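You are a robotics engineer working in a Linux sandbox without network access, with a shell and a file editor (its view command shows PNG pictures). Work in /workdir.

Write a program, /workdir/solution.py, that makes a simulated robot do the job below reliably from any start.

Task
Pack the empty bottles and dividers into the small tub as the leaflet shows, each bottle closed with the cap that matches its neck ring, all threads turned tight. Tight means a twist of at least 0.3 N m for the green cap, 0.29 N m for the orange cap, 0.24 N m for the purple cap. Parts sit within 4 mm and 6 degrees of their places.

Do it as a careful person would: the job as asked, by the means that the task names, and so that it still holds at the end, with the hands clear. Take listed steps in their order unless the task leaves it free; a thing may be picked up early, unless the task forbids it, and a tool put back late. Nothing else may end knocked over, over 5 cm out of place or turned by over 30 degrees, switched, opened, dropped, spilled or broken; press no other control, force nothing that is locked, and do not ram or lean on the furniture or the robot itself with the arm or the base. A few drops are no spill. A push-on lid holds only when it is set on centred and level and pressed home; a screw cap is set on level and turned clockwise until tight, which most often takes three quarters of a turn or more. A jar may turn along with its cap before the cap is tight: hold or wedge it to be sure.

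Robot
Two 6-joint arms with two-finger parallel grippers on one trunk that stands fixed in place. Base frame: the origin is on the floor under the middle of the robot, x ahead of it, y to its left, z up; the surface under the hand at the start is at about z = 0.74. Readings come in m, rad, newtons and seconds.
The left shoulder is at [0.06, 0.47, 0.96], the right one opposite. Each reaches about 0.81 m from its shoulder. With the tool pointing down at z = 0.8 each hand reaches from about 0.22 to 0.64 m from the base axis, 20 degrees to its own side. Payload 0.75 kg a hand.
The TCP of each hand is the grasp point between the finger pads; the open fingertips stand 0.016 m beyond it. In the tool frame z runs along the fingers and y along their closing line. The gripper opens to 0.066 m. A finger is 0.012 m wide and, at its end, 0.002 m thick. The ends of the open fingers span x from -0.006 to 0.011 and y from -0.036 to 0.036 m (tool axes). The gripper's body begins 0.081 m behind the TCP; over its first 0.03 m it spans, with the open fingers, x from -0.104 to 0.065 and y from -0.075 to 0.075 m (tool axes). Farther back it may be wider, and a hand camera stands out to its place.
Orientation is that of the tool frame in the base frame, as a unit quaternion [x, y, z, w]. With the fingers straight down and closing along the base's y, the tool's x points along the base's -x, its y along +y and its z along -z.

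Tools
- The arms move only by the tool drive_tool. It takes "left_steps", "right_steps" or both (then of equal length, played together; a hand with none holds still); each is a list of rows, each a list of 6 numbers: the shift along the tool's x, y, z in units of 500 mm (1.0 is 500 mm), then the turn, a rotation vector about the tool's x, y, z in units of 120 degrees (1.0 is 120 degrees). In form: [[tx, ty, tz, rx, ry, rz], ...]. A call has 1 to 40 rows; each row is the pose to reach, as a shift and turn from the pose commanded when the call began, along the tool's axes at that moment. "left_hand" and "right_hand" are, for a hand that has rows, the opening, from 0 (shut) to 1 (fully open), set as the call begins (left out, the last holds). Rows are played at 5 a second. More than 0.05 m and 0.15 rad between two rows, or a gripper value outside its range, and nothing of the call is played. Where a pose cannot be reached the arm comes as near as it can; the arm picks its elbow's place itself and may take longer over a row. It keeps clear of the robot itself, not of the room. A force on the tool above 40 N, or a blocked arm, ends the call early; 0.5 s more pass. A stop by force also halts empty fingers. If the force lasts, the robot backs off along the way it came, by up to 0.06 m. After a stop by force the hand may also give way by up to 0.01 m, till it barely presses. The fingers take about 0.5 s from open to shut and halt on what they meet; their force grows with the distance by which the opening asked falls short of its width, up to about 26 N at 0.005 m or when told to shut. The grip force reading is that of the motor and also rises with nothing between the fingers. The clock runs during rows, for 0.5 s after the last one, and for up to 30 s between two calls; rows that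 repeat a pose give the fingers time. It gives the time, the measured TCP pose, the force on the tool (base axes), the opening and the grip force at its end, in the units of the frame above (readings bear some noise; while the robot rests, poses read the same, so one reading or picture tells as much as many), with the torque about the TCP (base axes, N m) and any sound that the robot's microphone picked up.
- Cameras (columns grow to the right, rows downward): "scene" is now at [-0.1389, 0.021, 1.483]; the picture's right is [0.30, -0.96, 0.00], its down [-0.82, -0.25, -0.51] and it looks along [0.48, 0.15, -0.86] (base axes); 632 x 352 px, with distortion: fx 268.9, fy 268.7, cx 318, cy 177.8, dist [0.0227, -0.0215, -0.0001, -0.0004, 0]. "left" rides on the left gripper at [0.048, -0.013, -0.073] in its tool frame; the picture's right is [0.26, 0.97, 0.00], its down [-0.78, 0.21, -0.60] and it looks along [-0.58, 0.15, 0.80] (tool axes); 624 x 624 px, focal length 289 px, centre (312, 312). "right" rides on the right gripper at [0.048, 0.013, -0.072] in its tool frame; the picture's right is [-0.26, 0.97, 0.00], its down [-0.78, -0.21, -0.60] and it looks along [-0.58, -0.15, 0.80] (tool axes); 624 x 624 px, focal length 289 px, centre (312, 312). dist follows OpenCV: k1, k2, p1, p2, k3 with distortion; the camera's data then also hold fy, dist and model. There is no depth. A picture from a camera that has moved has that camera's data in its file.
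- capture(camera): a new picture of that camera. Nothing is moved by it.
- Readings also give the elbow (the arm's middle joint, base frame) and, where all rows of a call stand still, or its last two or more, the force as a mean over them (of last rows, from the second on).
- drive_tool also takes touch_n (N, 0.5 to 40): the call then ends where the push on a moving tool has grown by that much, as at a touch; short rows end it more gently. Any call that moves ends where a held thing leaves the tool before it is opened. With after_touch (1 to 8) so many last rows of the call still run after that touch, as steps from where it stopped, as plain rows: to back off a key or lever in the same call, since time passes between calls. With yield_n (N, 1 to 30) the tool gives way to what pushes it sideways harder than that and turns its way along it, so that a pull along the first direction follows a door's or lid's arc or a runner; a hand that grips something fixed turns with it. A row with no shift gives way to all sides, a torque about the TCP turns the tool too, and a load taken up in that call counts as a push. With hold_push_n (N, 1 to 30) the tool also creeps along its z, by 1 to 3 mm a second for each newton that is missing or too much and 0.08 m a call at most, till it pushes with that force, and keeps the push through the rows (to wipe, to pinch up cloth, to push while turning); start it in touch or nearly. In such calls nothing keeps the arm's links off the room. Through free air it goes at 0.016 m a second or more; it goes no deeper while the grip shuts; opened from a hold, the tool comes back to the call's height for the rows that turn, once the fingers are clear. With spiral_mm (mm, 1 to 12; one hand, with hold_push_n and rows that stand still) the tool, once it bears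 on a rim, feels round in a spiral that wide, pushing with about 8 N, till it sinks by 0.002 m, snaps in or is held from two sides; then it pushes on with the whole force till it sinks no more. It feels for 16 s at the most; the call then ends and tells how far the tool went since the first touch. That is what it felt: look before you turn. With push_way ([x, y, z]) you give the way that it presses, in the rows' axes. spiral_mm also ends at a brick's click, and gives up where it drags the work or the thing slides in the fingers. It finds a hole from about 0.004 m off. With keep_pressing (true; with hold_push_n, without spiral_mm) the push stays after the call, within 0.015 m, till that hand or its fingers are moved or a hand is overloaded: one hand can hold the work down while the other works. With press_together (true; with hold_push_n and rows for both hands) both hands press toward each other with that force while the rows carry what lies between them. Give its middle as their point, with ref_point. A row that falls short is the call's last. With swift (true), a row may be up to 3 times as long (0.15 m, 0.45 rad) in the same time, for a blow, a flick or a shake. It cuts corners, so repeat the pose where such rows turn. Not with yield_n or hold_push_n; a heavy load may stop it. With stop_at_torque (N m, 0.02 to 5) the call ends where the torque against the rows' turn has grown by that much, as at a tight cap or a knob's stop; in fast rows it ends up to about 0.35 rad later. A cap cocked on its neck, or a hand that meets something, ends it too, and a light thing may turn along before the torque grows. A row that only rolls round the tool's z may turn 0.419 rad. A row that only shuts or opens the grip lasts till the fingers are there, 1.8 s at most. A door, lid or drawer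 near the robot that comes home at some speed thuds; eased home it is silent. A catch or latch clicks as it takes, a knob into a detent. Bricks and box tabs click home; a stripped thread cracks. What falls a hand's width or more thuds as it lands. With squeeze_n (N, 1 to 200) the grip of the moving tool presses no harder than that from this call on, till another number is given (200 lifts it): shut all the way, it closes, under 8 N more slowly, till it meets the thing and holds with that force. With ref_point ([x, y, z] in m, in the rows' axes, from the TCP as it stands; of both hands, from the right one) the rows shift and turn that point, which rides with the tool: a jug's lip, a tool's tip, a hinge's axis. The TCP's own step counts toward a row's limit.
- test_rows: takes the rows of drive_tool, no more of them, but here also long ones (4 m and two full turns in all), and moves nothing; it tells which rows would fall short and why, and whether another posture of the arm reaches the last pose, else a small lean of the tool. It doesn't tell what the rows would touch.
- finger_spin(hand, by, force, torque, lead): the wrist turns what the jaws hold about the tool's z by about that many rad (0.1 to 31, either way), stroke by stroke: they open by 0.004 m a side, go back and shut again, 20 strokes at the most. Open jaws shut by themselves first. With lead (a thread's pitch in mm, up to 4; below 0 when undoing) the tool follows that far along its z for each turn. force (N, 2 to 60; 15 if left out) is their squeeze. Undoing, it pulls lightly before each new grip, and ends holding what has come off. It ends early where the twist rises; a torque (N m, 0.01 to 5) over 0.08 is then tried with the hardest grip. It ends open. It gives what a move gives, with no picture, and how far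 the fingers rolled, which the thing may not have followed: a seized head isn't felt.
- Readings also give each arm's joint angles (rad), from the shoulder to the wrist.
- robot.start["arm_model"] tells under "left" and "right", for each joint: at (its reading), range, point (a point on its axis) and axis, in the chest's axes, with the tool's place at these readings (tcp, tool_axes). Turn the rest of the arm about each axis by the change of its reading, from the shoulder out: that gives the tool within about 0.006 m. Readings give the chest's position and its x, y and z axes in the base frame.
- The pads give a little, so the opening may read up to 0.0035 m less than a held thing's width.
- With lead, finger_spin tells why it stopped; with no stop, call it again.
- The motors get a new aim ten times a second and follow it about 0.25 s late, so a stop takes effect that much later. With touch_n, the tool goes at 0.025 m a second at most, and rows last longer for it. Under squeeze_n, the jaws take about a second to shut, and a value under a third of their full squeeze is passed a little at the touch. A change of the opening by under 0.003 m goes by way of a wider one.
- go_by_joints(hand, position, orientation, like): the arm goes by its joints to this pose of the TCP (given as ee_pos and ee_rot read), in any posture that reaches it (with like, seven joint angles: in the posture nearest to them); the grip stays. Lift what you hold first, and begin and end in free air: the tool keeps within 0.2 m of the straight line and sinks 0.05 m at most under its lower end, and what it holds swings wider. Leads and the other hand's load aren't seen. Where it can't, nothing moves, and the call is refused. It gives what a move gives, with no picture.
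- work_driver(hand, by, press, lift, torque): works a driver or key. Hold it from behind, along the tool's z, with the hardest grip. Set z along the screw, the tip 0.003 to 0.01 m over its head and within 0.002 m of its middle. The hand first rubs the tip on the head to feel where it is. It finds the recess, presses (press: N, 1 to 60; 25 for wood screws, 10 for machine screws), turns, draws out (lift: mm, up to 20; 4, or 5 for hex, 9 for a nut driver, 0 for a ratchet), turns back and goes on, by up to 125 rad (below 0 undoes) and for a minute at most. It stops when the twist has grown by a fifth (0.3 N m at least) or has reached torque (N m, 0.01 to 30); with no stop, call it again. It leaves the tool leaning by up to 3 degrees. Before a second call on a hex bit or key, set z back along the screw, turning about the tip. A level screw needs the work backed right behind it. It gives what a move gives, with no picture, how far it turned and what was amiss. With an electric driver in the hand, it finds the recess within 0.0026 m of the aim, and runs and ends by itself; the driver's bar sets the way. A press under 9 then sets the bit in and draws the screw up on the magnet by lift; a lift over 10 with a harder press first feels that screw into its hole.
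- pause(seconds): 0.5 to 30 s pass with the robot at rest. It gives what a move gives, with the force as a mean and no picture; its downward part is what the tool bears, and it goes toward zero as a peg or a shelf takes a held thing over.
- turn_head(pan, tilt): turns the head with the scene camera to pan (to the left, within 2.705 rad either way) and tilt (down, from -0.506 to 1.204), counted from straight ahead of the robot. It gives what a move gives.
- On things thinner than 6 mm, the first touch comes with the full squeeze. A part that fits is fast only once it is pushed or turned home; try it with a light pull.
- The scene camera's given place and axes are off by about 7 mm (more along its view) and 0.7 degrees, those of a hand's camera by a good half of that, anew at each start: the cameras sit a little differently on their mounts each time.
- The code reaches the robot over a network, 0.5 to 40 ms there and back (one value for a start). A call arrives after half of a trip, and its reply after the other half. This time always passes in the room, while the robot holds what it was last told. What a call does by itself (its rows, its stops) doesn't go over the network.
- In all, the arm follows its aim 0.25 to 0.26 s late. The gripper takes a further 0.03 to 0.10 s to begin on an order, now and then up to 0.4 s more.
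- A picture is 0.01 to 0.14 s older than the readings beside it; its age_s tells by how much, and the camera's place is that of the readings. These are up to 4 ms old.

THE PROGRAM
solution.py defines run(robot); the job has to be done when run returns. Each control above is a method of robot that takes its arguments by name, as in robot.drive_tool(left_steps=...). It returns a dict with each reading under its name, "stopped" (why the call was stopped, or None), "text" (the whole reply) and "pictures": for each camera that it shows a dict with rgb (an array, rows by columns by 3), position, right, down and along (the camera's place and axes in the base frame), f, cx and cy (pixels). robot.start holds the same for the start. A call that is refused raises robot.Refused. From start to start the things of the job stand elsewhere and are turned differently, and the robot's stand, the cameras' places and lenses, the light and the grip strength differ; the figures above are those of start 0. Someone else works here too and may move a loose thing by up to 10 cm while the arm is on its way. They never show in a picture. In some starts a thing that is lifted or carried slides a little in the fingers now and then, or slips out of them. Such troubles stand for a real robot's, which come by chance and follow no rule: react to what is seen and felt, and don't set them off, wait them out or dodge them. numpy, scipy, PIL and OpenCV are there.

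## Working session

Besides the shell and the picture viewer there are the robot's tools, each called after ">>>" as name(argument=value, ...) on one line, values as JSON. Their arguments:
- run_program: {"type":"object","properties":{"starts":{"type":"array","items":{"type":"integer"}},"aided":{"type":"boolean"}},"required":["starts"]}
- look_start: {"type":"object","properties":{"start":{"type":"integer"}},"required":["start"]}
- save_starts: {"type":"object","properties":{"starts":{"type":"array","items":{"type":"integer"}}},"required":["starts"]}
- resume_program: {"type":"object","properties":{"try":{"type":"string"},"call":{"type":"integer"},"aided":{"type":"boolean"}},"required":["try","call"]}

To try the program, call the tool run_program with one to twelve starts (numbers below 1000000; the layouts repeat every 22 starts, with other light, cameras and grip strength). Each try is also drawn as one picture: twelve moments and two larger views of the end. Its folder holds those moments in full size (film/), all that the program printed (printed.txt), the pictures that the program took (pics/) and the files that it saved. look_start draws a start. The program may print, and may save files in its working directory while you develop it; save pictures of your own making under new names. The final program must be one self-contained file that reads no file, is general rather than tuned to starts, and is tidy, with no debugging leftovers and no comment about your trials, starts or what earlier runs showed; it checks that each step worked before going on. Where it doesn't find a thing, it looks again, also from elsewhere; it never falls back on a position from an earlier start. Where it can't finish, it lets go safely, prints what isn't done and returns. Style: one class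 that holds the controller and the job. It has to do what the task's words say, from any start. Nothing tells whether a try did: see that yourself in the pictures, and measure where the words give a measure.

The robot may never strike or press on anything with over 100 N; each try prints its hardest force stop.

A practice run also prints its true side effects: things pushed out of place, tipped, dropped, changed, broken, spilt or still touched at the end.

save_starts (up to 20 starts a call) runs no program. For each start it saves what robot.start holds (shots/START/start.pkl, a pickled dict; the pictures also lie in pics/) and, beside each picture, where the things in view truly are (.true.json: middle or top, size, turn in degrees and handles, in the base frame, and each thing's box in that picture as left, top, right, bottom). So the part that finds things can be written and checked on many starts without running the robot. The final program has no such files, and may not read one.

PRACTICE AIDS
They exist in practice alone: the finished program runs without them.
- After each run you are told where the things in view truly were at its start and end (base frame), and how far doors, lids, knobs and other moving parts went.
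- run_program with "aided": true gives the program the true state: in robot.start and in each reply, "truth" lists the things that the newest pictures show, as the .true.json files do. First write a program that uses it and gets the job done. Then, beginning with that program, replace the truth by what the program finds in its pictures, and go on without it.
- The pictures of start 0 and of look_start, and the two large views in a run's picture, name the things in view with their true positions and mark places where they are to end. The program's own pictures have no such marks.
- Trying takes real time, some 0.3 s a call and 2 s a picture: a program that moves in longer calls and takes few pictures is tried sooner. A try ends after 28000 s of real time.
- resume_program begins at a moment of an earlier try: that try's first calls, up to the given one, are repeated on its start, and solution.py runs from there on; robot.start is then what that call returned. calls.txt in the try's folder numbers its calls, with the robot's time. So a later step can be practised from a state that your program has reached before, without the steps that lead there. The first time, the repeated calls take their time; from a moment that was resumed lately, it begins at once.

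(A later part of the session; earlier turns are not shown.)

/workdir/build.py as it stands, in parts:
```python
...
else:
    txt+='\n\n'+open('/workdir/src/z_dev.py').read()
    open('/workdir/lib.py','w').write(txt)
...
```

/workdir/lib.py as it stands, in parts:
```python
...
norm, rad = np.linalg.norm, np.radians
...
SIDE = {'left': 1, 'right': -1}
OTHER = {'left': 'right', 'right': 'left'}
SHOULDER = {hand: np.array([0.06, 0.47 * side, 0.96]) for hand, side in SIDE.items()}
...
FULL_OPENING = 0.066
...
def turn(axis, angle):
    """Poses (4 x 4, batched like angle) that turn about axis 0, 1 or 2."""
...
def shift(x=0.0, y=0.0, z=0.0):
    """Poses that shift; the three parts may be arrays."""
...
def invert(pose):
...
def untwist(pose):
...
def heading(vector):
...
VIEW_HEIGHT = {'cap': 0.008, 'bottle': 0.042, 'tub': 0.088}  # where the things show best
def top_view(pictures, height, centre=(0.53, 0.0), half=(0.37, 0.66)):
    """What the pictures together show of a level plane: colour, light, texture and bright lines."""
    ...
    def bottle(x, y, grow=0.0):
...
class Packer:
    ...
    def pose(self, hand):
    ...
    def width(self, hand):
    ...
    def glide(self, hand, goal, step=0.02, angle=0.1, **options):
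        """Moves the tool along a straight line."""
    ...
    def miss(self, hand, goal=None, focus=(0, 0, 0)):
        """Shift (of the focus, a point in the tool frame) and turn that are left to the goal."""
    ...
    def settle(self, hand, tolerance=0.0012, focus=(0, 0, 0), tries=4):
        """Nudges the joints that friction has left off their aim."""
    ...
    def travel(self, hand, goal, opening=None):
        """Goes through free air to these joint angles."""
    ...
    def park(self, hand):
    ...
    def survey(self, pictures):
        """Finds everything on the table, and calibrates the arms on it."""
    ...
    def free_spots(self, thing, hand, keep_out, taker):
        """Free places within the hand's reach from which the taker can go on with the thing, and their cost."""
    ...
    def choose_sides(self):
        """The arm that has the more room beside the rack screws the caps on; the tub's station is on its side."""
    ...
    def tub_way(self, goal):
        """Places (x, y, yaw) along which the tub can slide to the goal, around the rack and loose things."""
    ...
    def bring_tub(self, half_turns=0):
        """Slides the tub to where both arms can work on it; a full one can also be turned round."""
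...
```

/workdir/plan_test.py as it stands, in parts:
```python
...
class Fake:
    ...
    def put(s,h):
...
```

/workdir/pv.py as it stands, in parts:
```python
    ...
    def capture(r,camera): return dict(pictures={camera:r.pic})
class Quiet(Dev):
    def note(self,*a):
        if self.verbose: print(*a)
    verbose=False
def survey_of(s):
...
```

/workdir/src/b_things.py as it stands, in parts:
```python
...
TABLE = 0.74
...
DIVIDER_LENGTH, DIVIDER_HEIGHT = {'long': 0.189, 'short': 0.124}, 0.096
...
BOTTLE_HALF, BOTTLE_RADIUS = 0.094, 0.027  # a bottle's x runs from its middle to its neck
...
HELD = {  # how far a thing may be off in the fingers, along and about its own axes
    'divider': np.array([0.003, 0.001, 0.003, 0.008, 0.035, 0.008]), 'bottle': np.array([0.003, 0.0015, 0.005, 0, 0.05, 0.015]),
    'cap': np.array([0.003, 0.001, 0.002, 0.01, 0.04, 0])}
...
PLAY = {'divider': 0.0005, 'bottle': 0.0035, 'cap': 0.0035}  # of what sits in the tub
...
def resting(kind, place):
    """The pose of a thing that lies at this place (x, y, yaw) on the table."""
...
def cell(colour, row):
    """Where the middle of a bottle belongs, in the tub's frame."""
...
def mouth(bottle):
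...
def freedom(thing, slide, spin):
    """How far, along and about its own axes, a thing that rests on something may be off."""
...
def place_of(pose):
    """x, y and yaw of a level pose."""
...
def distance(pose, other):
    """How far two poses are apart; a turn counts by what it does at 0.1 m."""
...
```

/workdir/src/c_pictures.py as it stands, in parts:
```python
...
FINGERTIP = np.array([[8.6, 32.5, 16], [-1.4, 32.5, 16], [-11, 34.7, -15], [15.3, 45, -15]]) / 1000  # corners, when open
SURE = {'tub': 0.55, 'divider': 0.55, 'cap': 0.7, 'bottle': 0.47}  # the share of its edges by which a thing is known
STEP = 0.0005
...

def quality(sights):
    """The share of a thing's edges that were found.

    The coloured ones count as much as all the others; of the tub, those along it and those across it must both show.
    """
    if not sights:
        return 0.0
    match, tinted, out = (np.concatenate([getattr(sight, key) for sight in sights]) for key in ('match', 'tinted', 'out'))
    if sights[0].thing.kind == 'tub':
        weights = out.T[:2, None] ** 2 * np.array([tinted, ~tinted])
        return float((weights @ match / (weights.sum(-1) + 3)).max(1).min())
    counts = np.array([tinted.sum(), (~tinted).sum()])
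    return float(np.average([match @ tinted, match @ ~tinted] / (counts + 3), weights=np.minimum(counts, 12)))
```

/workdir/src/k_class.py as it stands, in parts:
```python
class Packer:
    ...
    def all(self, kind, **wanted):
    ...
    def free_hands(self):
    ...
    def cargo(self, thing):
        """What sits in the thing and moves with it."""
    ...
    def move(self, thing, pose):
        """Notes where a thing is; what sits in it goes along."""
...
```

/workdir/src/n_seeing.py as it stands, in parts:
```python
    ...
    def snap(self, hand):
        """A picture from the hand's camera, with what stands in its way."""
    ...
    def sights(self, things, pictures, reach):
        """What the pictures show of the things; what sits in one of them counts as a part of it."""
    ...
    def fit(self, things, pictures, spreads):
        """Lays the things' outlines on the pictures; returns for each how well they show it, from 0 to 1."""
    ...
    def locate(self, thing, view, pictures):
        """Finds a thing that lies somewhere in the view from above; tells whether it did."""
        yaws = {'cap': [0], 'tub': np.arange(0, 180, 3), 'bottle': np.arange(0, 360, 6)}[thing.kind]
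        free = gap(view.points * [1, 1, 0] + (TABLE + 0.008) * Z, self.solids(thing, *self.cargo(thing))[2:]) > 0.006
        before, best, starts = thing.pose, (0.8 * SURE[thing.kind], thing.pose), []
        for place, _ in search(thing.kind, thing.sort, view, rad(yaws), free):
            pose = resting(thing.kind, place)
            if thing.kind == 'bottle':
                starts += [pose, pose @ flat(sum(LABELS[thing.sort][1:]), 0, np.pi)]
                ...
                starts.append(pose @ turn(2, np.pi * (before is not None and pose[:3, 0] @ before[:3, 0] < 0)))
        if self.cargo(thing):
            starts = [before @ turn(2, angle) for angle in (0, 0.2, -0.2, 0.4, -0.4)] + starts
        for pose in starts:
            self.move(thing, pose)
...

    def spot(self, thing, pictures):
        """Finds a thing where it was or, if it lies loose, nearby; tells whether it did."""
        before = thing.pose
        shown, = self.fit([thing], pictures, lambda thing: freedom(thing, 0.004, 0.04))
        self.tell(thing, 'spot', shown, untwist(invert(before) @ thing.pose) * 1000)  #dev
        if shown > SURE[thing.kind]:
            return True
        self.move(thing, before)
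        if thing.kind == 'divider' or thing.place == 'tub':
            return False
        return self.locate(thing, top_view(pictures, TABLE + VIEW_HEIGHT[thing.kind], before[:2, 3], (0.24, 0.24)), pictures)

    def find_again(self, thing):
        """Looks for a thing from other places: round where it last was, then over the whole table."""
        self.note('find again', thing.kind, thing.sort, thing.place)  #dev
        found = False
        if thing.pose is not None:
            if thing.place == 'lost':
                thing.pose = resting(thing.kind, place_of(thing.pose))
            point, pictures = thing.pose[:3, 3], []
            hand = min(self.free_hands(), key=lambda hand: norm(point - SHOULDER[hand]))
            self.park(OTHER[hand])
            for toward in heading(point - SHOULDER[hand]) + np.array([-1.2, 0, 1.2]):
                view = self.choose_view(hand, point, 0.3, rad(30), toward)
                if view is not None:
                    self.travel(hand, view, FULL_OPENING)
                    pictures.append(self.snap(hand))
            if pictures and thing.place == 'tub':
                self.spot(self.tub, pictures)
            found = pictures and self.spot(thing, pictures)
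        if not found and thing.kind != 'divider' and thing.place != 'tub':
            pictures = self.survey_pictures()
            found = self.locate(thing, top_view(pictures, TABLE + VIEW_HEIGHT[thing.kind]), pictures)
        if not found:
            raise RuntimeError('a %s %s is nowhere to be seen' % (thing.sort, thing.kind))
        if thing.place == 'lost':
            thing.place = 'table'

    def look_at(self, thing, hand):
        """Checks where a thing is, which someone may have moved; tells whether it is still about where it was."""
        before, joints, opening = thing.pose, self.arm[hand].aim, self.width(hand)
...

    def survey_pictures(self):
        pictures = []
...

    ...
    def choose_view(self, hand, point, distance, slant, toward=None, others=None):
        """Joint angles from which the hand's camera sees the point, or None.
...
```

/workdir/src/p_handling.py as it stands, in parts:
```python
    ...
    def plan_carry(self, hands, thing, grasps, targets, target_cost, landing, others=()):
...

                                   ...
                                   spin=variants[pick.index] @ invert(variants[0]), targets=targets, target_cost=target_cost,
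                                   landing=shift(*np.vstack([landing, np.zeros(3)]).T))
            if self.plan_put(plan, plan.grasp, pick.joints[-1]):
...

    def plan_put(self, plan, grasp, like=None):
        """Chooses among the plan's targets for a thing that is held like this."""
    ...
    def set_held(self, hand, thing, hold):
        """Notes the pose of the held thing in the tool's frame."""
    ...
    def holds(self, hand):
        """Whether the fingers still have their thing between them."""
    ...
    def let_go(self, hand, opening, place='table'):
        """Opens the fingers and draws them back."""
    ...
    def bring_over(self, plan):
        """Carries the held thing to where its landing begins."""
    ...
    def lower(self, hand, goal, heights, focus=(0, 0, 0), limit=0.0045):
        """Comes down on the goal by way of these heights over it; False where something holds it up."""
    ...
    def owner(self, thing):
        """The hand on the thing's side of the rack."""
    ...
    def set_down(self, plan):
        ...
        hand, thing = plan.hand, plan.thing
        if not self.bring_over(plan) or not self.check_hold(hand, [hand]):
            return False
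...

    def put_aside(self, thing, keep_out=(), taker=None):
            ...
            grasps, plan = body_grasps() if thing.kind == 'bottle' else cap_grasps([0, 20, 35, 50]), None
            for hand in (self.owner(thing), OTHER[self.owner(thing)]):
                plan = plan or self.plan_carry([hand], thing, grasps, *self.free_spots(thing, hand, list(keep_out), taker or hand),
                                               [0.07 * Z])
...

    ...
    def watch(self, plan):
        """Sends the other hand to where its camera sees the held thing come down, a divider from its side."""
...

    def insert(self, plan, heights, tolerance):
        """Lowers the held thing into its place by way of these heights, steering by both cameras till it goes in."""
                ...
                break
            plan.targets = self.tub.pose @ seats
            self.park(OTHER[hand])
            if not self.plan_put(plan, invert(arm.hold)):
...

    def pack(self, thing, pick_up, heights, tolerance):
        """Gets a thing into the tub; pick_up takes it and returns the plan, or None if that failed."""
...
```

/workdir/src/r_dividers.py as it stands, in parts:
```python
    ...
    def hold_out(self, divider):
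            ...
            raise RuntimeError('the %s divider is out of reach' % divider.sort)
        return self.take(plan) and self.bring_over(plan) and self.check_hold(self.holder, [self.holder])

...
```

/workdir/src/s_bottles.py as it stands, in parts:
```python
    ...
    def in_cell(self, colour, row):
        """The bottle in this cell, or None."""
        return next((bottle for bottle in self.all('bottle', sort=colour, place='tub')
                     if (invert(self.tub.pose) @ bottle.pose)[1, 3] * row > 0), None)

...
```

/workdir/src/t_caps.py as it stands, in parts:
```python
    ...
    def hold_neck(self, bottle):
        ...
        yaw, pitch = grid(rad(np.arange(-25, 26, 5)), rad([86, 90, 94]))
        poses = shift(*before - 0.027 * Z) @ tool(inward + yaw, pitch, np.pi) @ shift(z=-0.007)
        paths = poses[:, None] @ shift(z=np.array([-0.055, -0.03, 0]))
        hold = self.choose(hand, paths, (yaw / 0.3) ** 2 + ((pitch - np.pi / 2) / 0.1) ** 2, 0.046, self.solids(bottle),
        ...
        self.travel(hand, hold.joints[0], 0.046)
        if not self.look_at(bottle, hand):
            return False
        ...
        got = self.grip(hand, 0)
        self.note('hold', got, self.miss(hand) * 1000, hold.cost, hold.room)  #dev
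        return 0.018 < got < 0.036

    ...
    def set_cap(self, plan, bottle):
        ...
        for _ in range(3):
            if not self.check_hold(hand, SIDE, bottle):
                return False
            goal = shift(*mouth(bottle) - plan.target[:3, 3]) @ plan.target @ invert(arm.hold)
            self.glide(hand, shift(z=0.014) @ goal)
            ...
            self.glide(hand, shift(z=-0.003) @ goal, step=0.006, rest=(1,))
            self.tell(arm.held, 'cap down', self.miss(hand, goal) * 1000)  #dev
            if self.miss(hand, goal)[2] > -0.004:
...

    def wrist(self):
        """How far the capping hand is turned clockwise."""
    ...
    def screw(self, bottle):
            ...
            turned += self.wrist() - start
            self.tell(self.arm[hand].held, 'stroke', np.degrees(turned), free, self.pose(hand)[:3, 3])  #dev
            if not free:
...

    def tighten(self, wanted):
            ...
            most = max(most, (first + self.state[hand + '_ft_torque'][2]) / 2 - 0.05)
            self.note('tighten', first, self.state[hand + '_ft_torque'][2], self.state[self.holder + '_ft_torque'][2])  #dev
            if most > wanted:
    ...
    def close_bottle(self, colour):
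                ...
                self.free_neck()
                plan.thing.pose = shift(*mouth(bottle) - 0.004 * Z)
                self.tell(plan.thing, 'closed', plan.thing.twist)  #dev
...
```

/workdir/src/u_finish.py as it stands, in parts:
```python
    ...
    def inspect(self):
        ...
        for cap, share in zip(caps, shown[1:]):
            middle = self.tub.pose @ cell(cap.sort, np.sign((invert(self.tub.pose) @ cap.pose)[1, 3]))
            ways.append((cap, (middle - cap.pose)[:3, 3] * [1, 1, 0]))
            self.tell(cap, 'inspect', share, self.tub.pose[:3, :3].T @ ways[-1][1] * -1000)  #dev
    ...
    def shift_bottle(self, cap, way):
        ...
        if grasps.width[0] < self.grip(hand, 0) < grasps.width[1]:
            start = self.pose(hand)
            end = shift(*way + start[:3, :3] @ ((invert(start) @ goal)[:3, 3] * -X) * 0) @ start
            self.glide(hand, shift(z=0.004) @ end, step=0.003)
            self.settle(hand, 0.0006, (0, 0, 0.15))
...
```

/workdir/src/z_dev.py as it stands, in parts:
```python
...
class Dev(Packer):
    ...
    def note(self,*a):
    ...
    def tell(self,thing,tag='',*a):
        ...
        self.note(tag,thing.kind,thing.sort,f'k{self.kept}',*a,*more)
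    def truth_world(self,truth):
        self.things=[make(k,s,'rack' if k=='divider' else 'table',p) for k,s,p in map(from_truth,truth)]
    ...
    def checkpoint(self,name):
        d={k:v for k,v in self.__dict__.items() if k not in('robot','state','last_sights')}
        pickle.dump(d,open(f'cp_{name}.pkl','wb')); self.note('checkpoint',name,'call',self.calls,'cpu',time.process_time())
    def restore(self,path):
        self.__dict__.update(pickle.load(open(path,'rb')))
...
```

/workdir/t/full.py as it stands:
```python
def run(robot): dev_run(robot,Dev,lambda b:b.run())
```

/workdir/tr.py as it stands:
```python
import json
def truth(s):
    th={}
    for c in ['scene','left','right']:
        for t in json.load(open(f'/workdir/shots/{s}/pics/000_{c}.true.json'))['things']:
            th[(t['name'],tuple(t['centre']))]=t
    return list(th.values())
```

```bash
cd /workdir && python3 - <<'E'
def sub(p,old,new,cnt=1):
    s=open(p).read(); assert old in s,(p,old); open(p,'w').write(s.replace(old,new))
def between(p,a,b,new):
    s=open(p).read(); i=s.index(a); j=s.index(b,i) if b else len(s); open(p,'w').write(s[:i]+new+s[j:])
p='src/c_pictures.py'
between(p,"def quality",None,'''def quality(sights):
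    """The share of a thing's edges that were found; the coloured ones count as much as all the others."""
    if not sights:
        return 0.0
    match, tinted, out = (np.concatenate([getattr(sight, key) for sight in sights]) for key in ('match', 'tinted', 'out'))
    if sights[0].thing.kind == 'tub':  # edges along it and across it must both show, and so must the necks in it
        weights = out.T[:2, None] ** 2 * np.array([tinted, ~tinted])
        necks = np.concatenate([np.ones(6)] + [sight.match for sight in sights if sight.play == PLAY['bottle']])
        return float(min(*(weights @ match / (weights.sum(-1) + 3)).max(1), necks.mean()))
    counts = np.array([tinted.sum(), (~tinted).sum()])
    return float(np.average([match[tinted].sum(), match[~tinted].sum()] / (counts + 3), weights=np.minimum(counts, 12)))
''')
sub(p,"SURE = {'tub': 0.55, 'divider': 0.55, 'cap': 0.7, 'bottle': 0.47}","SURE = {'tub': 0.48, 'divider': 0.6, 'cap': 0.7, 'bottle': 0.52}")
p='src/n_seeing.py'
sub(p,"""        if self.cargo(thing):
            starts = [before @ turn(2, angle) for angle in (0, 0.2, -0.2, 0.4, -0.4)] + starts
""","")
between(p,"    def spot","    def survey_pictures",'''    def spot(self, thing, pictures):
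        """Finds a thing about where it was; tells whether it did."""
        before = thing.pose
        for angle in (0, 0.2, -0.2, 0.4, -0.4) if self.cargo(thing) else (0,):
            self.move(thing, before @ turn(2, angle))
            shown, = self.fit([thing], pictures, lambda thing: freedom(thing, 0.004, 0.04))
            self.tell(thing, 'spot', shown, untwist(invert(before) @ thing.pose) * 1000)  #dev
            if shown > SURE[thing.kind]:
                return True
        self.move(thing, before)
        return False

    def look_around(self, point):
        """Pictures of a point from several sides, by the nearer free hand."""
        hand, pictures = min(self.free_hands(), key=lambda hand: norm(point - SHOULDER[hand])), []
        self.park(OTHER[hand])
        for toward in heading(point - SHOULDER[hand]) + np.array([-1.2, 0, 1.2]):
            view = self.choose_view(hand, point, 0.3, rad(30), toward)
            if view is not None:
                self.travel(hand, view, FULL_OPENING)
                pictures.append(self.snap(hand))
        return pictures

    def find_again(self, thing):
        """Looks for a thing from other places: round where it last was, then over the whole table."""
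        self.note('find again', thing.kind, thing.sort, thing.place)  #dev
        loose, pictures = self.tub if thing.place == 'tub' else thing, []
        if thing.pose is not None:
            if thing.place == 'lost':
                thing.pose = resting(thing.kind, place_of(thing.pose))
            pictures = self.look_around(thing.pose[:3, 3])
        found = bool(pictures) and self.spot(loose, pictures)
        if not found and loose.kind != 'divider':
            height = TABLE + VIEW_HEIGHT[loose.kind]
            found = bool(pictures) and self.locate(loose, top_view(pictures, height, loose.pose[:2, 3], (0.24, 0.24)), pictures)
            if not found:
                pictures = self.survey_pictures()
                found = self.locate(loose, top_view(pictures, height), pictures)
        if not found or loose is not thing and not self.spot(thing, pictures):
            raise RuntimeError('the %s %s is nowhere to be seen' % (thing.sort, thing.kind))
        if thing.place == 'lost':
            thing.place = 'table'

    def look_at(self, thing, hand, *helpers):
        """Checks where a thing is, which someone may have moved; tells whether it is still about where it was."""
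        before, joints, opening = thing.pose, self.arm[hand].aim, self.width(hand)
        seen = self.spot(thing, [self.snap(camera) for camera in (hand, *helpers)]) or thing.place == 'hand'
        if not seen:
            self.find_again(thing)
        stayed = distance(before, thing.pose) < 0.015
        if stayed and not seen:
            self.park(OTHER[hand])
            self.travel(hand, joints, opening)
        return stayed

    def check_hold(self, hand, pictures, *bases):
        """Measures how the thing sits in the fingers, and where the base is that it goes on; False if it is gone."""
        arm = self.arm[hand]
        if not self.holds(hand):
            return False
        thing = arm.held
        best = 0.8 * SURE[thing.kind], thing.pose
        for pivot, slide in [(0, 0), (0.1, 0), (-0.1, 0), (0, 0.008), (0.22, 0), (-0.22, 0)]:
            thing.pose = self.pose(hand) @ shift(z=slide) @ turn(1, pivot) @ arm.hold
            shown = self.fit([thing, *bases], pictures, lambda other: HELD[thing.kind] if other is thing else freedom(other, 0.002, 0.01))
            self.tell(thing, 'held', pivot, slide, shown, untwist(invert(self.pose(hand)) @ thing.pose @ invert(arm.hold)) * 1000)  #dev
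            if shown[0] > best[0]:
                best = shown[0], thing.pose
            if shown[0] > SURE[thing.kind] + 0.1:
                break
        self.set_held(hand, thing, invert(self.pose(hand)) @ best[1])
        return self.holds(hand)

''')
p='src/p_handling.py'
sub(p,"not self.check_hold(hand, [hand]):","not self.check_hold(hand, [self.snap(hand)]):")
sub(p,"""            for hand in (self.owner(thing), OTHER[self.owner(thing)]):
                plan = plan or""","""            for hand in sorted(self.free_hands(), key=lambda hand: hand != self.owner(thing)):
                plan = plan or""")
between(p,"    def insert","    def pack(",'''    def come_over_tub(self, plan, seats):
        """Brings the held thing over one of its seats and the other hand to watch; returns both hands' pictures."""
        for _ in range(4):
            plan.targets = self.tub.pose @ seats
            if not self.holds(plan.hand):
                return None
            if not self.plan_put(plan, invert(self.arm[plan.hand].hold)):
                self.bring_tub()
                continue
            if not self.bring_over(plan):
                return None
            self.watch(plan)
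            pictures = [self.snap(hand) for hand in SIDE]
            if self.spot(self.tub, pictures):
                return pictures
            before = self.tub.pose
            self.find_again(self.tub)
            self.park(OTHER[plan.hand])
            if distance(before, self.tub.pose) < 0.005 and self.bring_over(plan):
                self.watch(plan)
                return [self.snap(hand) for hand in SIDE]
        raise RuntimeError('the tub is out of reach')

    def insert(self, plan, heights, tolerance):
        """Lowers the held thing into its place by way of these heights, steering by both cameras till it goes in."""
        hand, thing, arm = plan.hand, plan.thing, self.arm[plan.hand]
        foot = [-BOTTLE_HALF, 0, 0, 1] if thing.kind == 'bottle' else [0, 0, -DIVIDER_HEIGHT / 2, 1]
        pictures, aligned = self.come_over_tub(plan, plan.seats), False
        for _ in range(9):
            if not pictures or not self.check_hold(hand, pictures, self.tub):
                return False
            thing.seat = plan.seats[plan.put.index]
            goal, focus = self.tub.pose @ thing.seat @ invert(arm.hold), (arm.hold @ foot)[:3]
            step = norm(self.miss(hand, shift(z=heights[0]) @ goal, focus)[:3])
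            self.glide(hand, shift(z=heights[0]) @ goal)
            self.settle(hand, tolerance, focus, 6)
            self.tell(thing, 'hover', step, self.miss(hand, None, focus) * 1000)  #dev
            if aligned and step < 5 * tolerance:
                if self.lower(hand, goal, heights[1:2], focus):
                    self.settle(hand, tolerance, focus, 3)
                    if self.lower(hand, goal, heights[2:], focus):
                        self.let_go(hand, plan.grasps.opening, 'tub')
                        return self.sits(thing)
                self.glide(hand, shift(z=heights[0] + 0.012 - self.pose(hand)[2, 3] + goal[2, 3]) @ self.pose(hand))
                aligned = False
            else:
                aligned = True
            pictures = [self.snap(hand) for hand in SIDE]
            self.spot(self.tub, pictures)
        raise RuntimeError('the %s %s does not go into the tub' % (thing.sort, thing.kind))

    def sits(self, thing):
        """Looks whether a thing that was let go sits in its place; if not, it counts as lying where it is seen."""
        pictures = [self.snap(hand) for hand in SIDE]
        self.spot(self.tub, pictures)
        seated = thing.pose
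        for attempt in range(2):
            thing.pose = seated
            shown, = self.fit([thing], pictures, lambda thing: 0.0007 * np.repeat([1, 0], 3) + freedom(thing, PLAY[thing.kind], 0))
            self.tell(thing, 'sits', shown, (thing.pose - seated)[:3, 3] * 1000)  #dev
            if shown > SURE[thing.kind] and abs(thing.pose[2, 3] - seated[2, 3]) < 0.003:
                thing.pose = seated
                return True
            if not attempt:
                pictures = self.look_around(seated[:3, 3])
                self.spot(self.tub, pictures)
                seated = thing.pose
        thing.place, best = 'lost', (SURE[thing.kind], seated)
        for rise, pivot in itertools.product((0.015, 0.03, 0.045, 0.06, 0.075), (0, 0.12, -0.12, 0.24, -0.24)):
            thing.pose = shift(z=rise) @ seated @ turn(1, pivot)
            shown = thing.kind == 'divider' and self.fit([thing], pictures, lambda thing: 1.5 * HELD['divider'])[0]
            if shown > best[0]:
                thing.place, best = 'rim', (shown, thing.pose)
        thing.pose = best[1]
        return False

''')
sub(p,"def come_over_tub(self, plan, seats):","def come_over_tub(self, plan):")
sub(p,"self.tub.pose @ seats\n","self.tub.pose @ plan.seats\n")
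sub(p,"self.come_over_tub(plan, plan.seats), False","self.come_over_tub(plan), False")
sub(p,"""                                   landing=shift(*np.vstack([landing, np.zeros(3)]).T))""","""                                   seats=invert(self.tub.pose) @ targets, landing=shift(*np.vstack([landing, np.zeros(3)]).T))""")
sub('src/r_dividers.py',"self.check_hold(self.holder, [self.holder])","self.check_hold(self.holder, [self.snap(self.holder)])")
sub('src/s_bottles.py',"""        return next((bottle for bottle in self.all('bottle', sort=colour, place='tub')
                     if (invert(self.tub.pose) @ bottle.pose)[1, 3] * row > 0), None)""","""        return next((bottle for bottle in self.all('bottle', sort=colour, place='tub') if bottle.seat[1, 3] * row > 0), None)""")
p='src/t_caps.py'
sub(p,"@ shift(z=-0.007)\n        paths","@ shift(z=-0.011)\n        paths")
sub(p,"if not self.look_at(bottle, hand):","if not self.look_at(bottle, hand, self.capper):")
sub(p,"""            if not self.check_hold(hand, SIDE, bottle):
                return False
""","""            pictures = [self.snap(camera) for camera in SIDE]
            self.spot(bottle, pictures)
            if not self.check_hold(hand, pictures, bottle):
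                return False
""")
sub(p,"plan.thing.pose = shift(*mouth(bottle) - 0.004 * Z)","plan.thing.seat = shift(*bottle.seat[:3, 3] + (BOTTLE_HALF - 0.004) * Z)\n                plan.thing.pose = self.tub.pose @ plan.thing.seat")
sub(p,"self.state[self.holder + '_ft_torque'][2])  #dev","self.state[self.holder + '_ft_torque'][2], self.yaws())  #dev")
sub(p,"free, self.pose(hand)[:3, 3])  #dev","free, self.pose(hand)[:3, 3], self.yaws())  #dev")
sub(p,"self.miss(hand, goal) * 1000)  #dev","self.miss(hand, goal) * 1000, self.yaws())  #dev")
sub(p,"hold.cost, hold.room)  #dev","hold.cost, hold.room, self.pose(hand)[2, 3])  #dev")
p='src/u_finish.py'
sub(p,"""            middle = self.tub.pose @ cell(cap.sort, np.sign((invert(self.tub.pose) @ cap.pose)[1, 3]))
            ways.append((cap, (middle - cap.pose)[:3, 3] * [1, 1, 0]))""","""            ways.append((cap, (self.tub.pose @ cap.seat - cap.pose)[:3, 3] * [1, 1, 0]))""")
sub(p,"""            start = self.pose(hand)
            end = shift(*way + start[:3, :3] @ ((invert(start) @ goal)[:3, 3] * -X) * 0) @ start
""","""            end = shift(*way) @ self.pose(hand)
""")
p='src/z_dev.py'
sub(p,"    def truth_world","""    def yaws(self):
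        c=self.pose(self.capper)[:3,3]; T=[min([t for t in self.true or [] if t['name'].endswith(k)],key=lambda t:norm(np.array(t['centre'][:2])-c[:2]),default=None) for k in('cap','bottle')]
        return 'cap/bottle yaw %s %s wrist %.0f'%(*[t and t['yaw'] for t in T],np.degrees(self.wrist()))
    def truth_world""")
sub(p,"'cpu',time.process_time())\n    def restore","'cpu',time.process_time(),'wall',time.strftime('%H:%M:%S'))\n    def restore")
E
python3 build.py dev; python3 ev.py '025_start9' tub v > v/ev.txt; grep "^025" v/ev.txt | awk '{for(i=1;i<=NF;i++) if($i=="q") q=$(i+1); if(q<0.66||$2>600) print}' | sed "s/'//g; s/, / /g; s/025_start//; s/tub table//; s/was.*//; s/small//" | cut -c1-110 | paste - - ; cat plan_test.py pt.sh t/p6.py
```

```text
9 316 [76 77] ( 2  1)  q 0.51 [0.4 0.6 0. ] 	9 322 [78 79] ( 2  1)  q 0.44 [-0.6  1.1  0. ] 
9 394 [93 94] ( 2 full 1)  q 0.63 [-1.5  1.7  0. ] 	9 397 [95 96] ( 2 full 1)  q 0.62 [-1.1  1.   0. ] 
9 614 [118] ( 1 full 1)  q 0.85 [ 0.1 -0.6  0. ] 	9 621 [119] ( 1 full 1)  q 0.12 [12.8  7.2 -0. ] 
9 621 [119] ( 1 full 1)  q 0.76 [ 0.3 -0.8  0. ] 	9 623 [120] ( 1 full 1)  q 0.84 [-0.5 -0.8  0. ] 
9 630 [121] ( 1 full 1)  q 0.18 [10.5 12.1 -0. ] 	9 630 [121] ( 1 full 1)  q 0.88 [-0.2 -1.6  0. ] 
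9 632 [122] ( 1 full 1)  q 0.81 [-0.6 -1.6  0. ] 	9 638 [123] ( 1 full 1)  q 0.14 [5.4 0.2 0. ] 
9 638 [123] ( 1 full 1)  q 0.07 [57.5 -1.5  0. ] 	9 640 [124] ( 1 full 1)  q 0.06 [62.1 -1.8  0. ] 
9 646 [125] ( 1 full 1)  q 0.17 [ 15.4 -18.6   0. ] 	9 646 [125] ( 1 full 1)  q 0.07 [-60.4  -2.4   0. ] 
9 648 [126] ( 1 full 1)  q 0.06 [-67.2  -2.3   0. ] 	9 654 [127] ( 1 full 1)  q 0.18 [-30.4  -2.7   0. ] 
9 699 [133 134 135] ( 3 full 1)  q 0.12 [-26.9  -1.8   0. ] 	9 813 [144 145 146] ( 3 full 1)  q 0.95 [-0.2 -0.7  0. ] 
import sys; from lib import *
from tr import truth
import lay
class Refused(Exception): pass
class Fake:
    """kinematic stand-in: rows are reached exactly"""
    Refused=Refused
    def __init__(s,start):
        r=pickle.load(open(f'/workdir/shots/{start}/start.pkl','rb')); s.start=dict(r); s.start['text']=''; s.st=dict(s.start); s.cmd={}
        s.q={h:np.delete(r[h+'_joint angles'],2) for h in SIDE}; s.cmd={h:forward(h,s.q[h]) for h in SIDE}; s.owner=None
    def put(s,h):
        a=s.owner.arm[h]; q=a.aim if np.abs(a.aim-s.q[h]).max()<9 else s.q[h]; T=forward(h,q); s.q[h]=q
        s.st=dict(s.st); s.st[h+'_joint angles']=list(np.insert(q,2,0)); s.st[h+'_ee_pos']=list(T[:3,3]); s.st[h+'_ee_rot']=list(Rotation.from_matrix(T[:3,:3]).as_quat()); return s.st
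    def go_by_joints(s,hand,**k): s.st['clock']+=2; return s.put(hand)
    def drive_tool(s,**k):
        h='left' if 'left_steps' in k else 'right'; s.st['clock']+=0.5+0.2*len(k[h+'_steps'])
        if h+'_hand' in k: s.st[h+'_gripper_width']=max(k[h+'_hand']*0.066,s.owner.expect if k[h+'_hand']==0 else 0)
        return s.put(h)
class Offline(Dev):
    expect=0.002
    def look_at(self,thing,hand): return True
    def snap(self,hand): return None
    def spot(self,*a): return True
    def fit(self,things,*a): return [1]*len(things)
    def trace(self,*a): pass
    def tell(self,*a): pass
    def checkpoint(self,*a): pass
    def screw(self,b): return True
    def tighten(self,w): return w
    def note(self,*a):
        if a[0]=='hold': a=a[:1]+a[3:]
        if a[0] not in('lower','take','pinch'): self.log.append(' '.join(str(np.round(x,3) if isinstance(x,(float,np.ndarray)) else x) for x in a))
    def take(self,plan):
        self.expect=np.mean(plan.grasps.width); r=super().take(plan); self.expect=0.002; return r
    def hold_neck(self,b):
        self.expect=0.024; r=super().hold_neck(b); self.expect=0.002; return r
EDGE={0:.245,3:.27,4:.25,6:.25,8:.255,12:.24,14:.31,15:.21,17:.255,18:.305,19:.235,21:.22}
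def make_one(s,cls=None):
    f=Fake(s); b=(cls or Offline)(f); f.owner=b; b.robot=Counting(f,b); b.log=[]; b.truth_world(truth(s))
    b.edge=EDGE.get(s,b.all('divider',sort='long')[0].pose[0,3]-0.14); b.back=b.edge+0.48
    return b
def picture(b,tag):
    im=np.full((395,624,3),255,np.uint8); px=lay.px
    cv2.line(im,px((b.edge,1)),px((b.edge,-1)),(0,0,0)); cv2.line(im,px((b.back,1)),px((b.back,-1)),(0,0,0))
    for t in b.things:
        col={'green':(0,160,0),'orange':(0,120,255),'purple':(160,0,160)}.get(t.sort,(255,0,0))
        if t.kind=='tub': cv2.polylines(im,[np.array([px(p) for p in carry(t.pose,np.array([[1,1,0],[1,-1,0],[-1,-1,0],[-1,1,0]])*[*TUB_HALF,0])])],True,(0,0,0))
        else:
            for x,y,z,r in placed_balls(t,t.pose): cv2.circle(im,px((x,y)),int(r*416),col)
    cv2.putText(im,tag,(5,20),0,0.6,(0,0,0)); return im[60:360]
if __name__=='__main__':
    I=[]
    for s in eval(sys.argv[1]):
        b=make_one(s); t00=time.time(); err=''
        try: exec(sys.argv[2])
        except RuntimeError as e: err=str(e)
        print(s,b.capper,b.station,'calls',b.calls,'t',round(b.state['clock']),'cpu',round(time.time()-t00),err)
        if len(sys.argv)>3: print('   '+'\n   '.join(b.log))
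        I.append(picture(b,f'{s} {err}'))
    while len(I)%3: I.append(I[0]*0)
    cv2.imwrite('v/a.png',np.vstack([np.hstack(I[i:i+3]) for i in range(0,len(I),3)]))
(OMP_NUM_THREADS=1 python3 plan_test.py "${2:-range(11)}" "$(cat $1)" > v/pa.txt 2>&1 &
OMP_NUM_THREADS=1 python3 plan_test.py "${3:-range(11,22)}" "$(cat $1)" > v/pb.txt 2>&1; wait); cat v/pa.txt v/pb.txt
b.choose_sides()
b.things.sort(key=lambda t:-t.pose[0,3] if t.kind=='divider' else -9)
try: b.pack_dividers(); b.pack_bottles(); b.close_bottles(); b.centre_bottles()
except RuntimeError: print([f.name for f in traceback.extract_tb(sys.exc_info()[2])],b.log[-3:]); raise
finally: print('  asides',sum(l.startswith('aside') for l in b.log),'drags',sum(l.startswith('drag') for l in b.log),[l[6:] for l in b.log if l.startswith(('route'))],'holds',max([float(l.split()[1]) for l in b.log if l.startswith('hold')],default=0))
```

```bash
cd /workdir && sed -i "s/SURE = {'tub': 0.48/SURE = {'tub': 0.4/" src/c_pictures.py && python3 build.py dev t/full.py && sed -i 's/def look_at(self,thing,hand): return True/def look_at(self,thing,*a): return True/; s/    def tell(self,\*a): pass/    def tell(self,*a): pass\n    def yaws(self): return ""/' plan_test.py && cat g6.py | head -40; time bash pt.sh t/p6.py | grep -v "^  asides" | cut -c1-150
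```

```text
from pv import *
from multiprocessing import Pool
def one(s):
    t0=time.time(); b,P=survey_of(s); b.log=[]; b.note=lambda *a:b.log.append(a); b.survey(P); T=true_things(s); out=f'== {s} t {time.time()-t0:.0f} edge {b.edge:.3f} leaflet {place_of(b.leaflet.pose)*[1,1,57.3]}'
    A,B,o=[],[],''
    for t in b.things[2:]:
        if t.place=='lost': out+=f' LOST {t.kind} {t.sort}'; continue
        u=min((u for u in T if (u.kind,u.sort)==(t.kind,t.sort)),key=lambda u:norm(u.pose[:3,3]-t.pose[:3,3])); A.append(t); B.append(u)
    a,c=np.array([t.pose[:2,3] for t in A]),np.array([t.pose[:2,3] for t in B]); m=np.median(a-c,0); z=lambda v:v[:,0]+1j*v[:,1]
    rot=np.angle((z(a-a.mean(0))*z(c-c.mean(0)).conj()).sum()); e=(z(a-a.mean(0))-z(c-c.mean(0))*np.exp(1j*rot))*1000
    out+=f' gauge {(m*1000).round(1)} {np.degrees(rot):.2f}\n  '
    for t,u,d in zip(A,B,e):
        out+=f' {t.kind[0]}{t.sort[0]} {abs(d):.1f}'*int(abs(d)>1.7)
    out+='\n   '+' '.join(f'{a[1][0]}{a[2][0]}{a[4]:.2f}:{a[5]:.2f}' for a in b.log)
    pickle.dump((b.arm,b.things,[p.pose for p in P]),open(f'v/sv{s}.pkl','wb')); pickle.dump(b.arm,open(f'v/cal{s}.pkl','wb'))
    if len(sys.argv)>2: sheet([draw(P[i],b.last_sights) for i in eval(sys.argv[2])],3)
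    return out
cv2.setNumThreads(1)
with Pool(2) as p: print('\n'.join(p.map(one,eval(sys.argv[1]))))
0 right [ 0.375  -0.175   0.4538] calls 479 t 1042 cpu 19 
1 right [ 0.42   -0.2     0.4538] calls 508 t 1086 cpu 16 
2 right [ 0.385  -0.175   0.4538] calls 447 t 994 cpu 22 
3 left [0.39   0.175  2.6878] calls 442 t 967 cpu 16 
4 left [0.38   0.175  2.6878] calls 464 t 1016 cpu 15 
5 right [ 0.41   -0.195   0.5061] calls 487 t 1069 cpu 20 
6 left [0.38   0.175  2.6878] calls 494 t 1073 cpu 15 
7 left [0.37   0.18   2.6878] calls 444 t 964 cpu 16 
8 left [0.385  0.175  2.6878] calls 466 t 997 cpu 14 
9 right [ 0.37   -0.165   0.4538] calls 444 t 963 cpu 18 
10 right [ 0.375  -0.175   0.4538] calls 441 t 973 cpu 15 
11 right [ 0.38   -0.195   0.4014] calls 464 t 1021 cpu 17 
12 right [ 0.375  -0.175   0.4538] calls 480 t 1044 cpu 18 
13 left [0.34   0.19   2.7402] calls 441 t 951 cpu 17 
14 left [0.41   0.18   2.6354] calls 453 t 990 cpu 16 
15 left [0.34   0.19   2.7402] calls 447 t 974 cpu 18 
16 right [ 0.37   -0.165   0.4538] calls 485 t 1043 cpu 16 
17 right [ 0.385  -0.175   0.4538] calls 468 t 1024 cpu 17 
18 right [ 0.405  -0.18    0.5061] calls 496 t 1090 cpu 19 
19 left [0.37   0.165  2.6878] calls 457 t 985 cpu 17 
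20 right [ 0.395  -0.175   0.5061] calls 490 t 1063 cpu 18 
21 left [0.345  0.195  2.7402] calls 442 t 960 cpu 19 
real	3m12.317s
user	4m56.070s
sys	0m0.843s
```

```bash
cd /workdir && sed -i 's/for a in b.log)/for a in b.log if a[0]=="candidate")/; s/^class Quiet(Dev):/class Quiet(Dev):\n    record=False/' g6.py pv.py && time OMP_NUM_THREADS=1 python3 g6.py STARTS | cut -c1-210 | grep -v "^    "
```

```text
== 0 t 29 edge 0.262 leaflet [ 0.691   0.153  -8.0006] gauge [ 3.  -2.3] -0.32
  
   ts0.00:0.97 bg0.00:0.73 bo0.00:0.72 bp0.00:0.78 bg0.00:0.83 bo0.00:0.67 bp0.00:0.75 cg0.00:0.98 co0.00:0.98 cp0.00:0.98 cg0.00:0.98 co0.00:0.98 cp0.00:0.98
== 1 t 24 edge 0.310 leaflet [0.793  0.078  2.0001] gauge [ 2.4 -4.8] -0.16
   bo 2.2 cp 1.8
   ts0.00:0.90 bg0.00:0.71 bo0.00:0.82 bp0.00:0.71 bg0.00:0.72 bo0.00:0.77 bp0.00:0.67 cg0.00:0.98 co0.00:0.98 cp0.00:0.97 cg0.00:0.98 co0.00:0.98 cp0.00:0.98
== 2 t 30 edge 0.259 leaflet [ 0.748  -0.006  -2.0001] gauge [2.  0.1] 0.22
  
   ts0.00:0.79 bg0.00:0.84 bo0.00:0.84 bp0.00:0.79 bg0.00:0.84 bo0.00:0.87 bp0.00:0.82 cg0.00:0.98 co0.00:0.98 cp0.00:0.96 cg0.00:0.98 co0.00:0.98 cp0.00:0.96
== 3 t 23 edge 0.259 leaflet [ 0.748  -0.045  -4.0003] gauge [-0.1 -3.2] -0.94
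  
   ts0.00:0.91 bg0.00:0.74 bo0.00:0.79 bp0.00:0.69 bg0.00:0.77 bo0.00:0.82 bp0.00:0.74 cg0.00:0.97 co0.00:0.98 cp0.00:0.94 cg0.00:0.98 co0.00:0.98 cp0.00:0.98
== 4 t 25 edge 0.256 leaflet [ 0.73 -0.21  0.  ] gauge [-2.6  0.8] -0.26
  
   ts0.00:0.98 bg0.00:0.81 bo0.00:0.83 bp0.00:0.79 bg0.00:0.83 bo0.00:0.85 bp0.00:0.73 cg0.00:0.98 co0.00:0.98 cp0.00:0.98 cg0.00:0.98 co0.00:0.98 cp0.00:0.97
== 5 t 26 edge 0.307 leaflet [ 0.739   0.024  10.0007] gauge [-2.4 -1.9] 0.17
   bp 1.7
   ts0.00:0.96 bg0.00:0.76 bo0.00:0.75 bp0.00:0.80 bg0.00:0.79 bo0.00:0.86 bp0.00:0.64 cg0.00:0.96 co0.00:0.98 cp0.00:0.98 cg0.00:0.97 co0.00:0.98 cp0.00:0.98
== 6 t 26 edge 0.256 leaflet [ 0.754  -0.096   2.0001] gauge [-6.9 -0.9] -0.38
  
   ts0.00:0.83 bg0.00:0.78 bo0.00:0.83 bp0.00:0.80 bg0.00:0.79 bo0.00:0.88 bp0.00:0.83 cg0.00:0.97 co0.00:0.98 cp0.00:0.97 cg0.00:0.98 co0.00:0.98 cp0.00:0.98
== 7 t 26 edge 0.265 leaflet [ 0.721  -0.027   4.0003] gauge [4.1 0.1] 0.06
   bg 2.0
   ts0.00:0.94 bg0.00:0.52 bo0.00:0.61 bp0.00:0.72 bg0.00:0.78 bo0.00:0.76 bp0.00:0.65 cg0.00:0.98 co0.00:0.97 cp0.00:0.98 cg0.00:0.98 co0.00:0.98 cp0.00:0.94
== 9 t 25 edge 0.256 leaflet [ 0.733   0.093  -2.0001] gauge [-0.4 -2. ] -0.22
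   bo 2.1
   ts0.00:0.94 bg0.00:0.83 bo0.00:0.80 bp0.00:0.73 bg0.00:0.78 bo0.00:0.74 bp0.00:0.73 cg0.00:0.94 co0.00:0.98 cp0.00:0.98 cg0.00:0.98 co0.00:0.98 cp0.00:0.94
== 14 t 26 edge 0.319 leaflet [ 0.799  -0.153   8.0006] gauge [8.4 3.1] 0.33
  
   ts0.00:0.94 bg0.00:0.81 bo0.00:0.30 bo0.00:0.88 bp0.00:0.64 bg0.00:0.74 bo0.00:0.27 bo0.00:0.79 bp0.00:0.73 cg0.00:0.98 co0.00:0.98 cp0.00:0.98 cg0.00:0.98 co0.00:0.98 cp0.00:0.97
== 17 t 27 edge 0.256 leaflet [0.73  0.183 0.   ] gauge [ 0.8 -1.8] -0.35
  
   ts0.00:0.87 bg0.00:0.80 bo0.00:0.85 bp0.00:0.76 bg0.00:0.87 bo0.00:0.84 bp0.00:0.79 cg0.00:0.98 co0.00:0.98 cp0.00:0.98 cg0.00:0.98 co0.00:0.98 cp0.00:0.98
== 18 t 25 edge 0.307 leaflet [  0.763    0.072  -10.0007] gauge [-0.3  5.1] 0.46
  
   ts0.00:0.86 bg0.00:0.86 bo0.00:0.91 bp0.00:0.83 bg0.00:0.83 bo0.00:0.86 bp0.00:0.76 cg0.00:0.98 co0.00:0.97 cp0.00:0.98 cg0.00:0.98 co0.00:0.98 cp0.00:0.98
real	2m39.862s
user	4m23.991s
sys	0m1.108s
```

```bash
cd /workdir && cat > mem.py <<'E'
import resource
from pv import *
m=lambda t:print(t,resource.getrusage(0).ru_maxrss//1024,'MB')
m('import'); b,P=survey_of(9); m('pictures'); b.survey(P); m('survey'); b.choose_sides(); m('sides'); b.tub_way(b.station); m('way'); b.choose_view('left',b.tub.pose[:3,3],0.3,0.5); m('view')
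b.free_spots(b.all('bottle')[0],'left',[], 'left'); m('spots')
E
python3 mem.py; free -m; df -h /workdir | tail -1; du -sh runs
```

```text
import 83 MB
pictures 125 MB
survey 179 MB
sides 179 MB
way 180 MB
view 180 MB
spots 180 MB
               total        used        free      shared  buff/cache   available
Mem:            3984         325        3431          13         451        3659
Swap:              0           0           0
/dev/vda        252G  2.5G   79G   4% /
950M	runs
```

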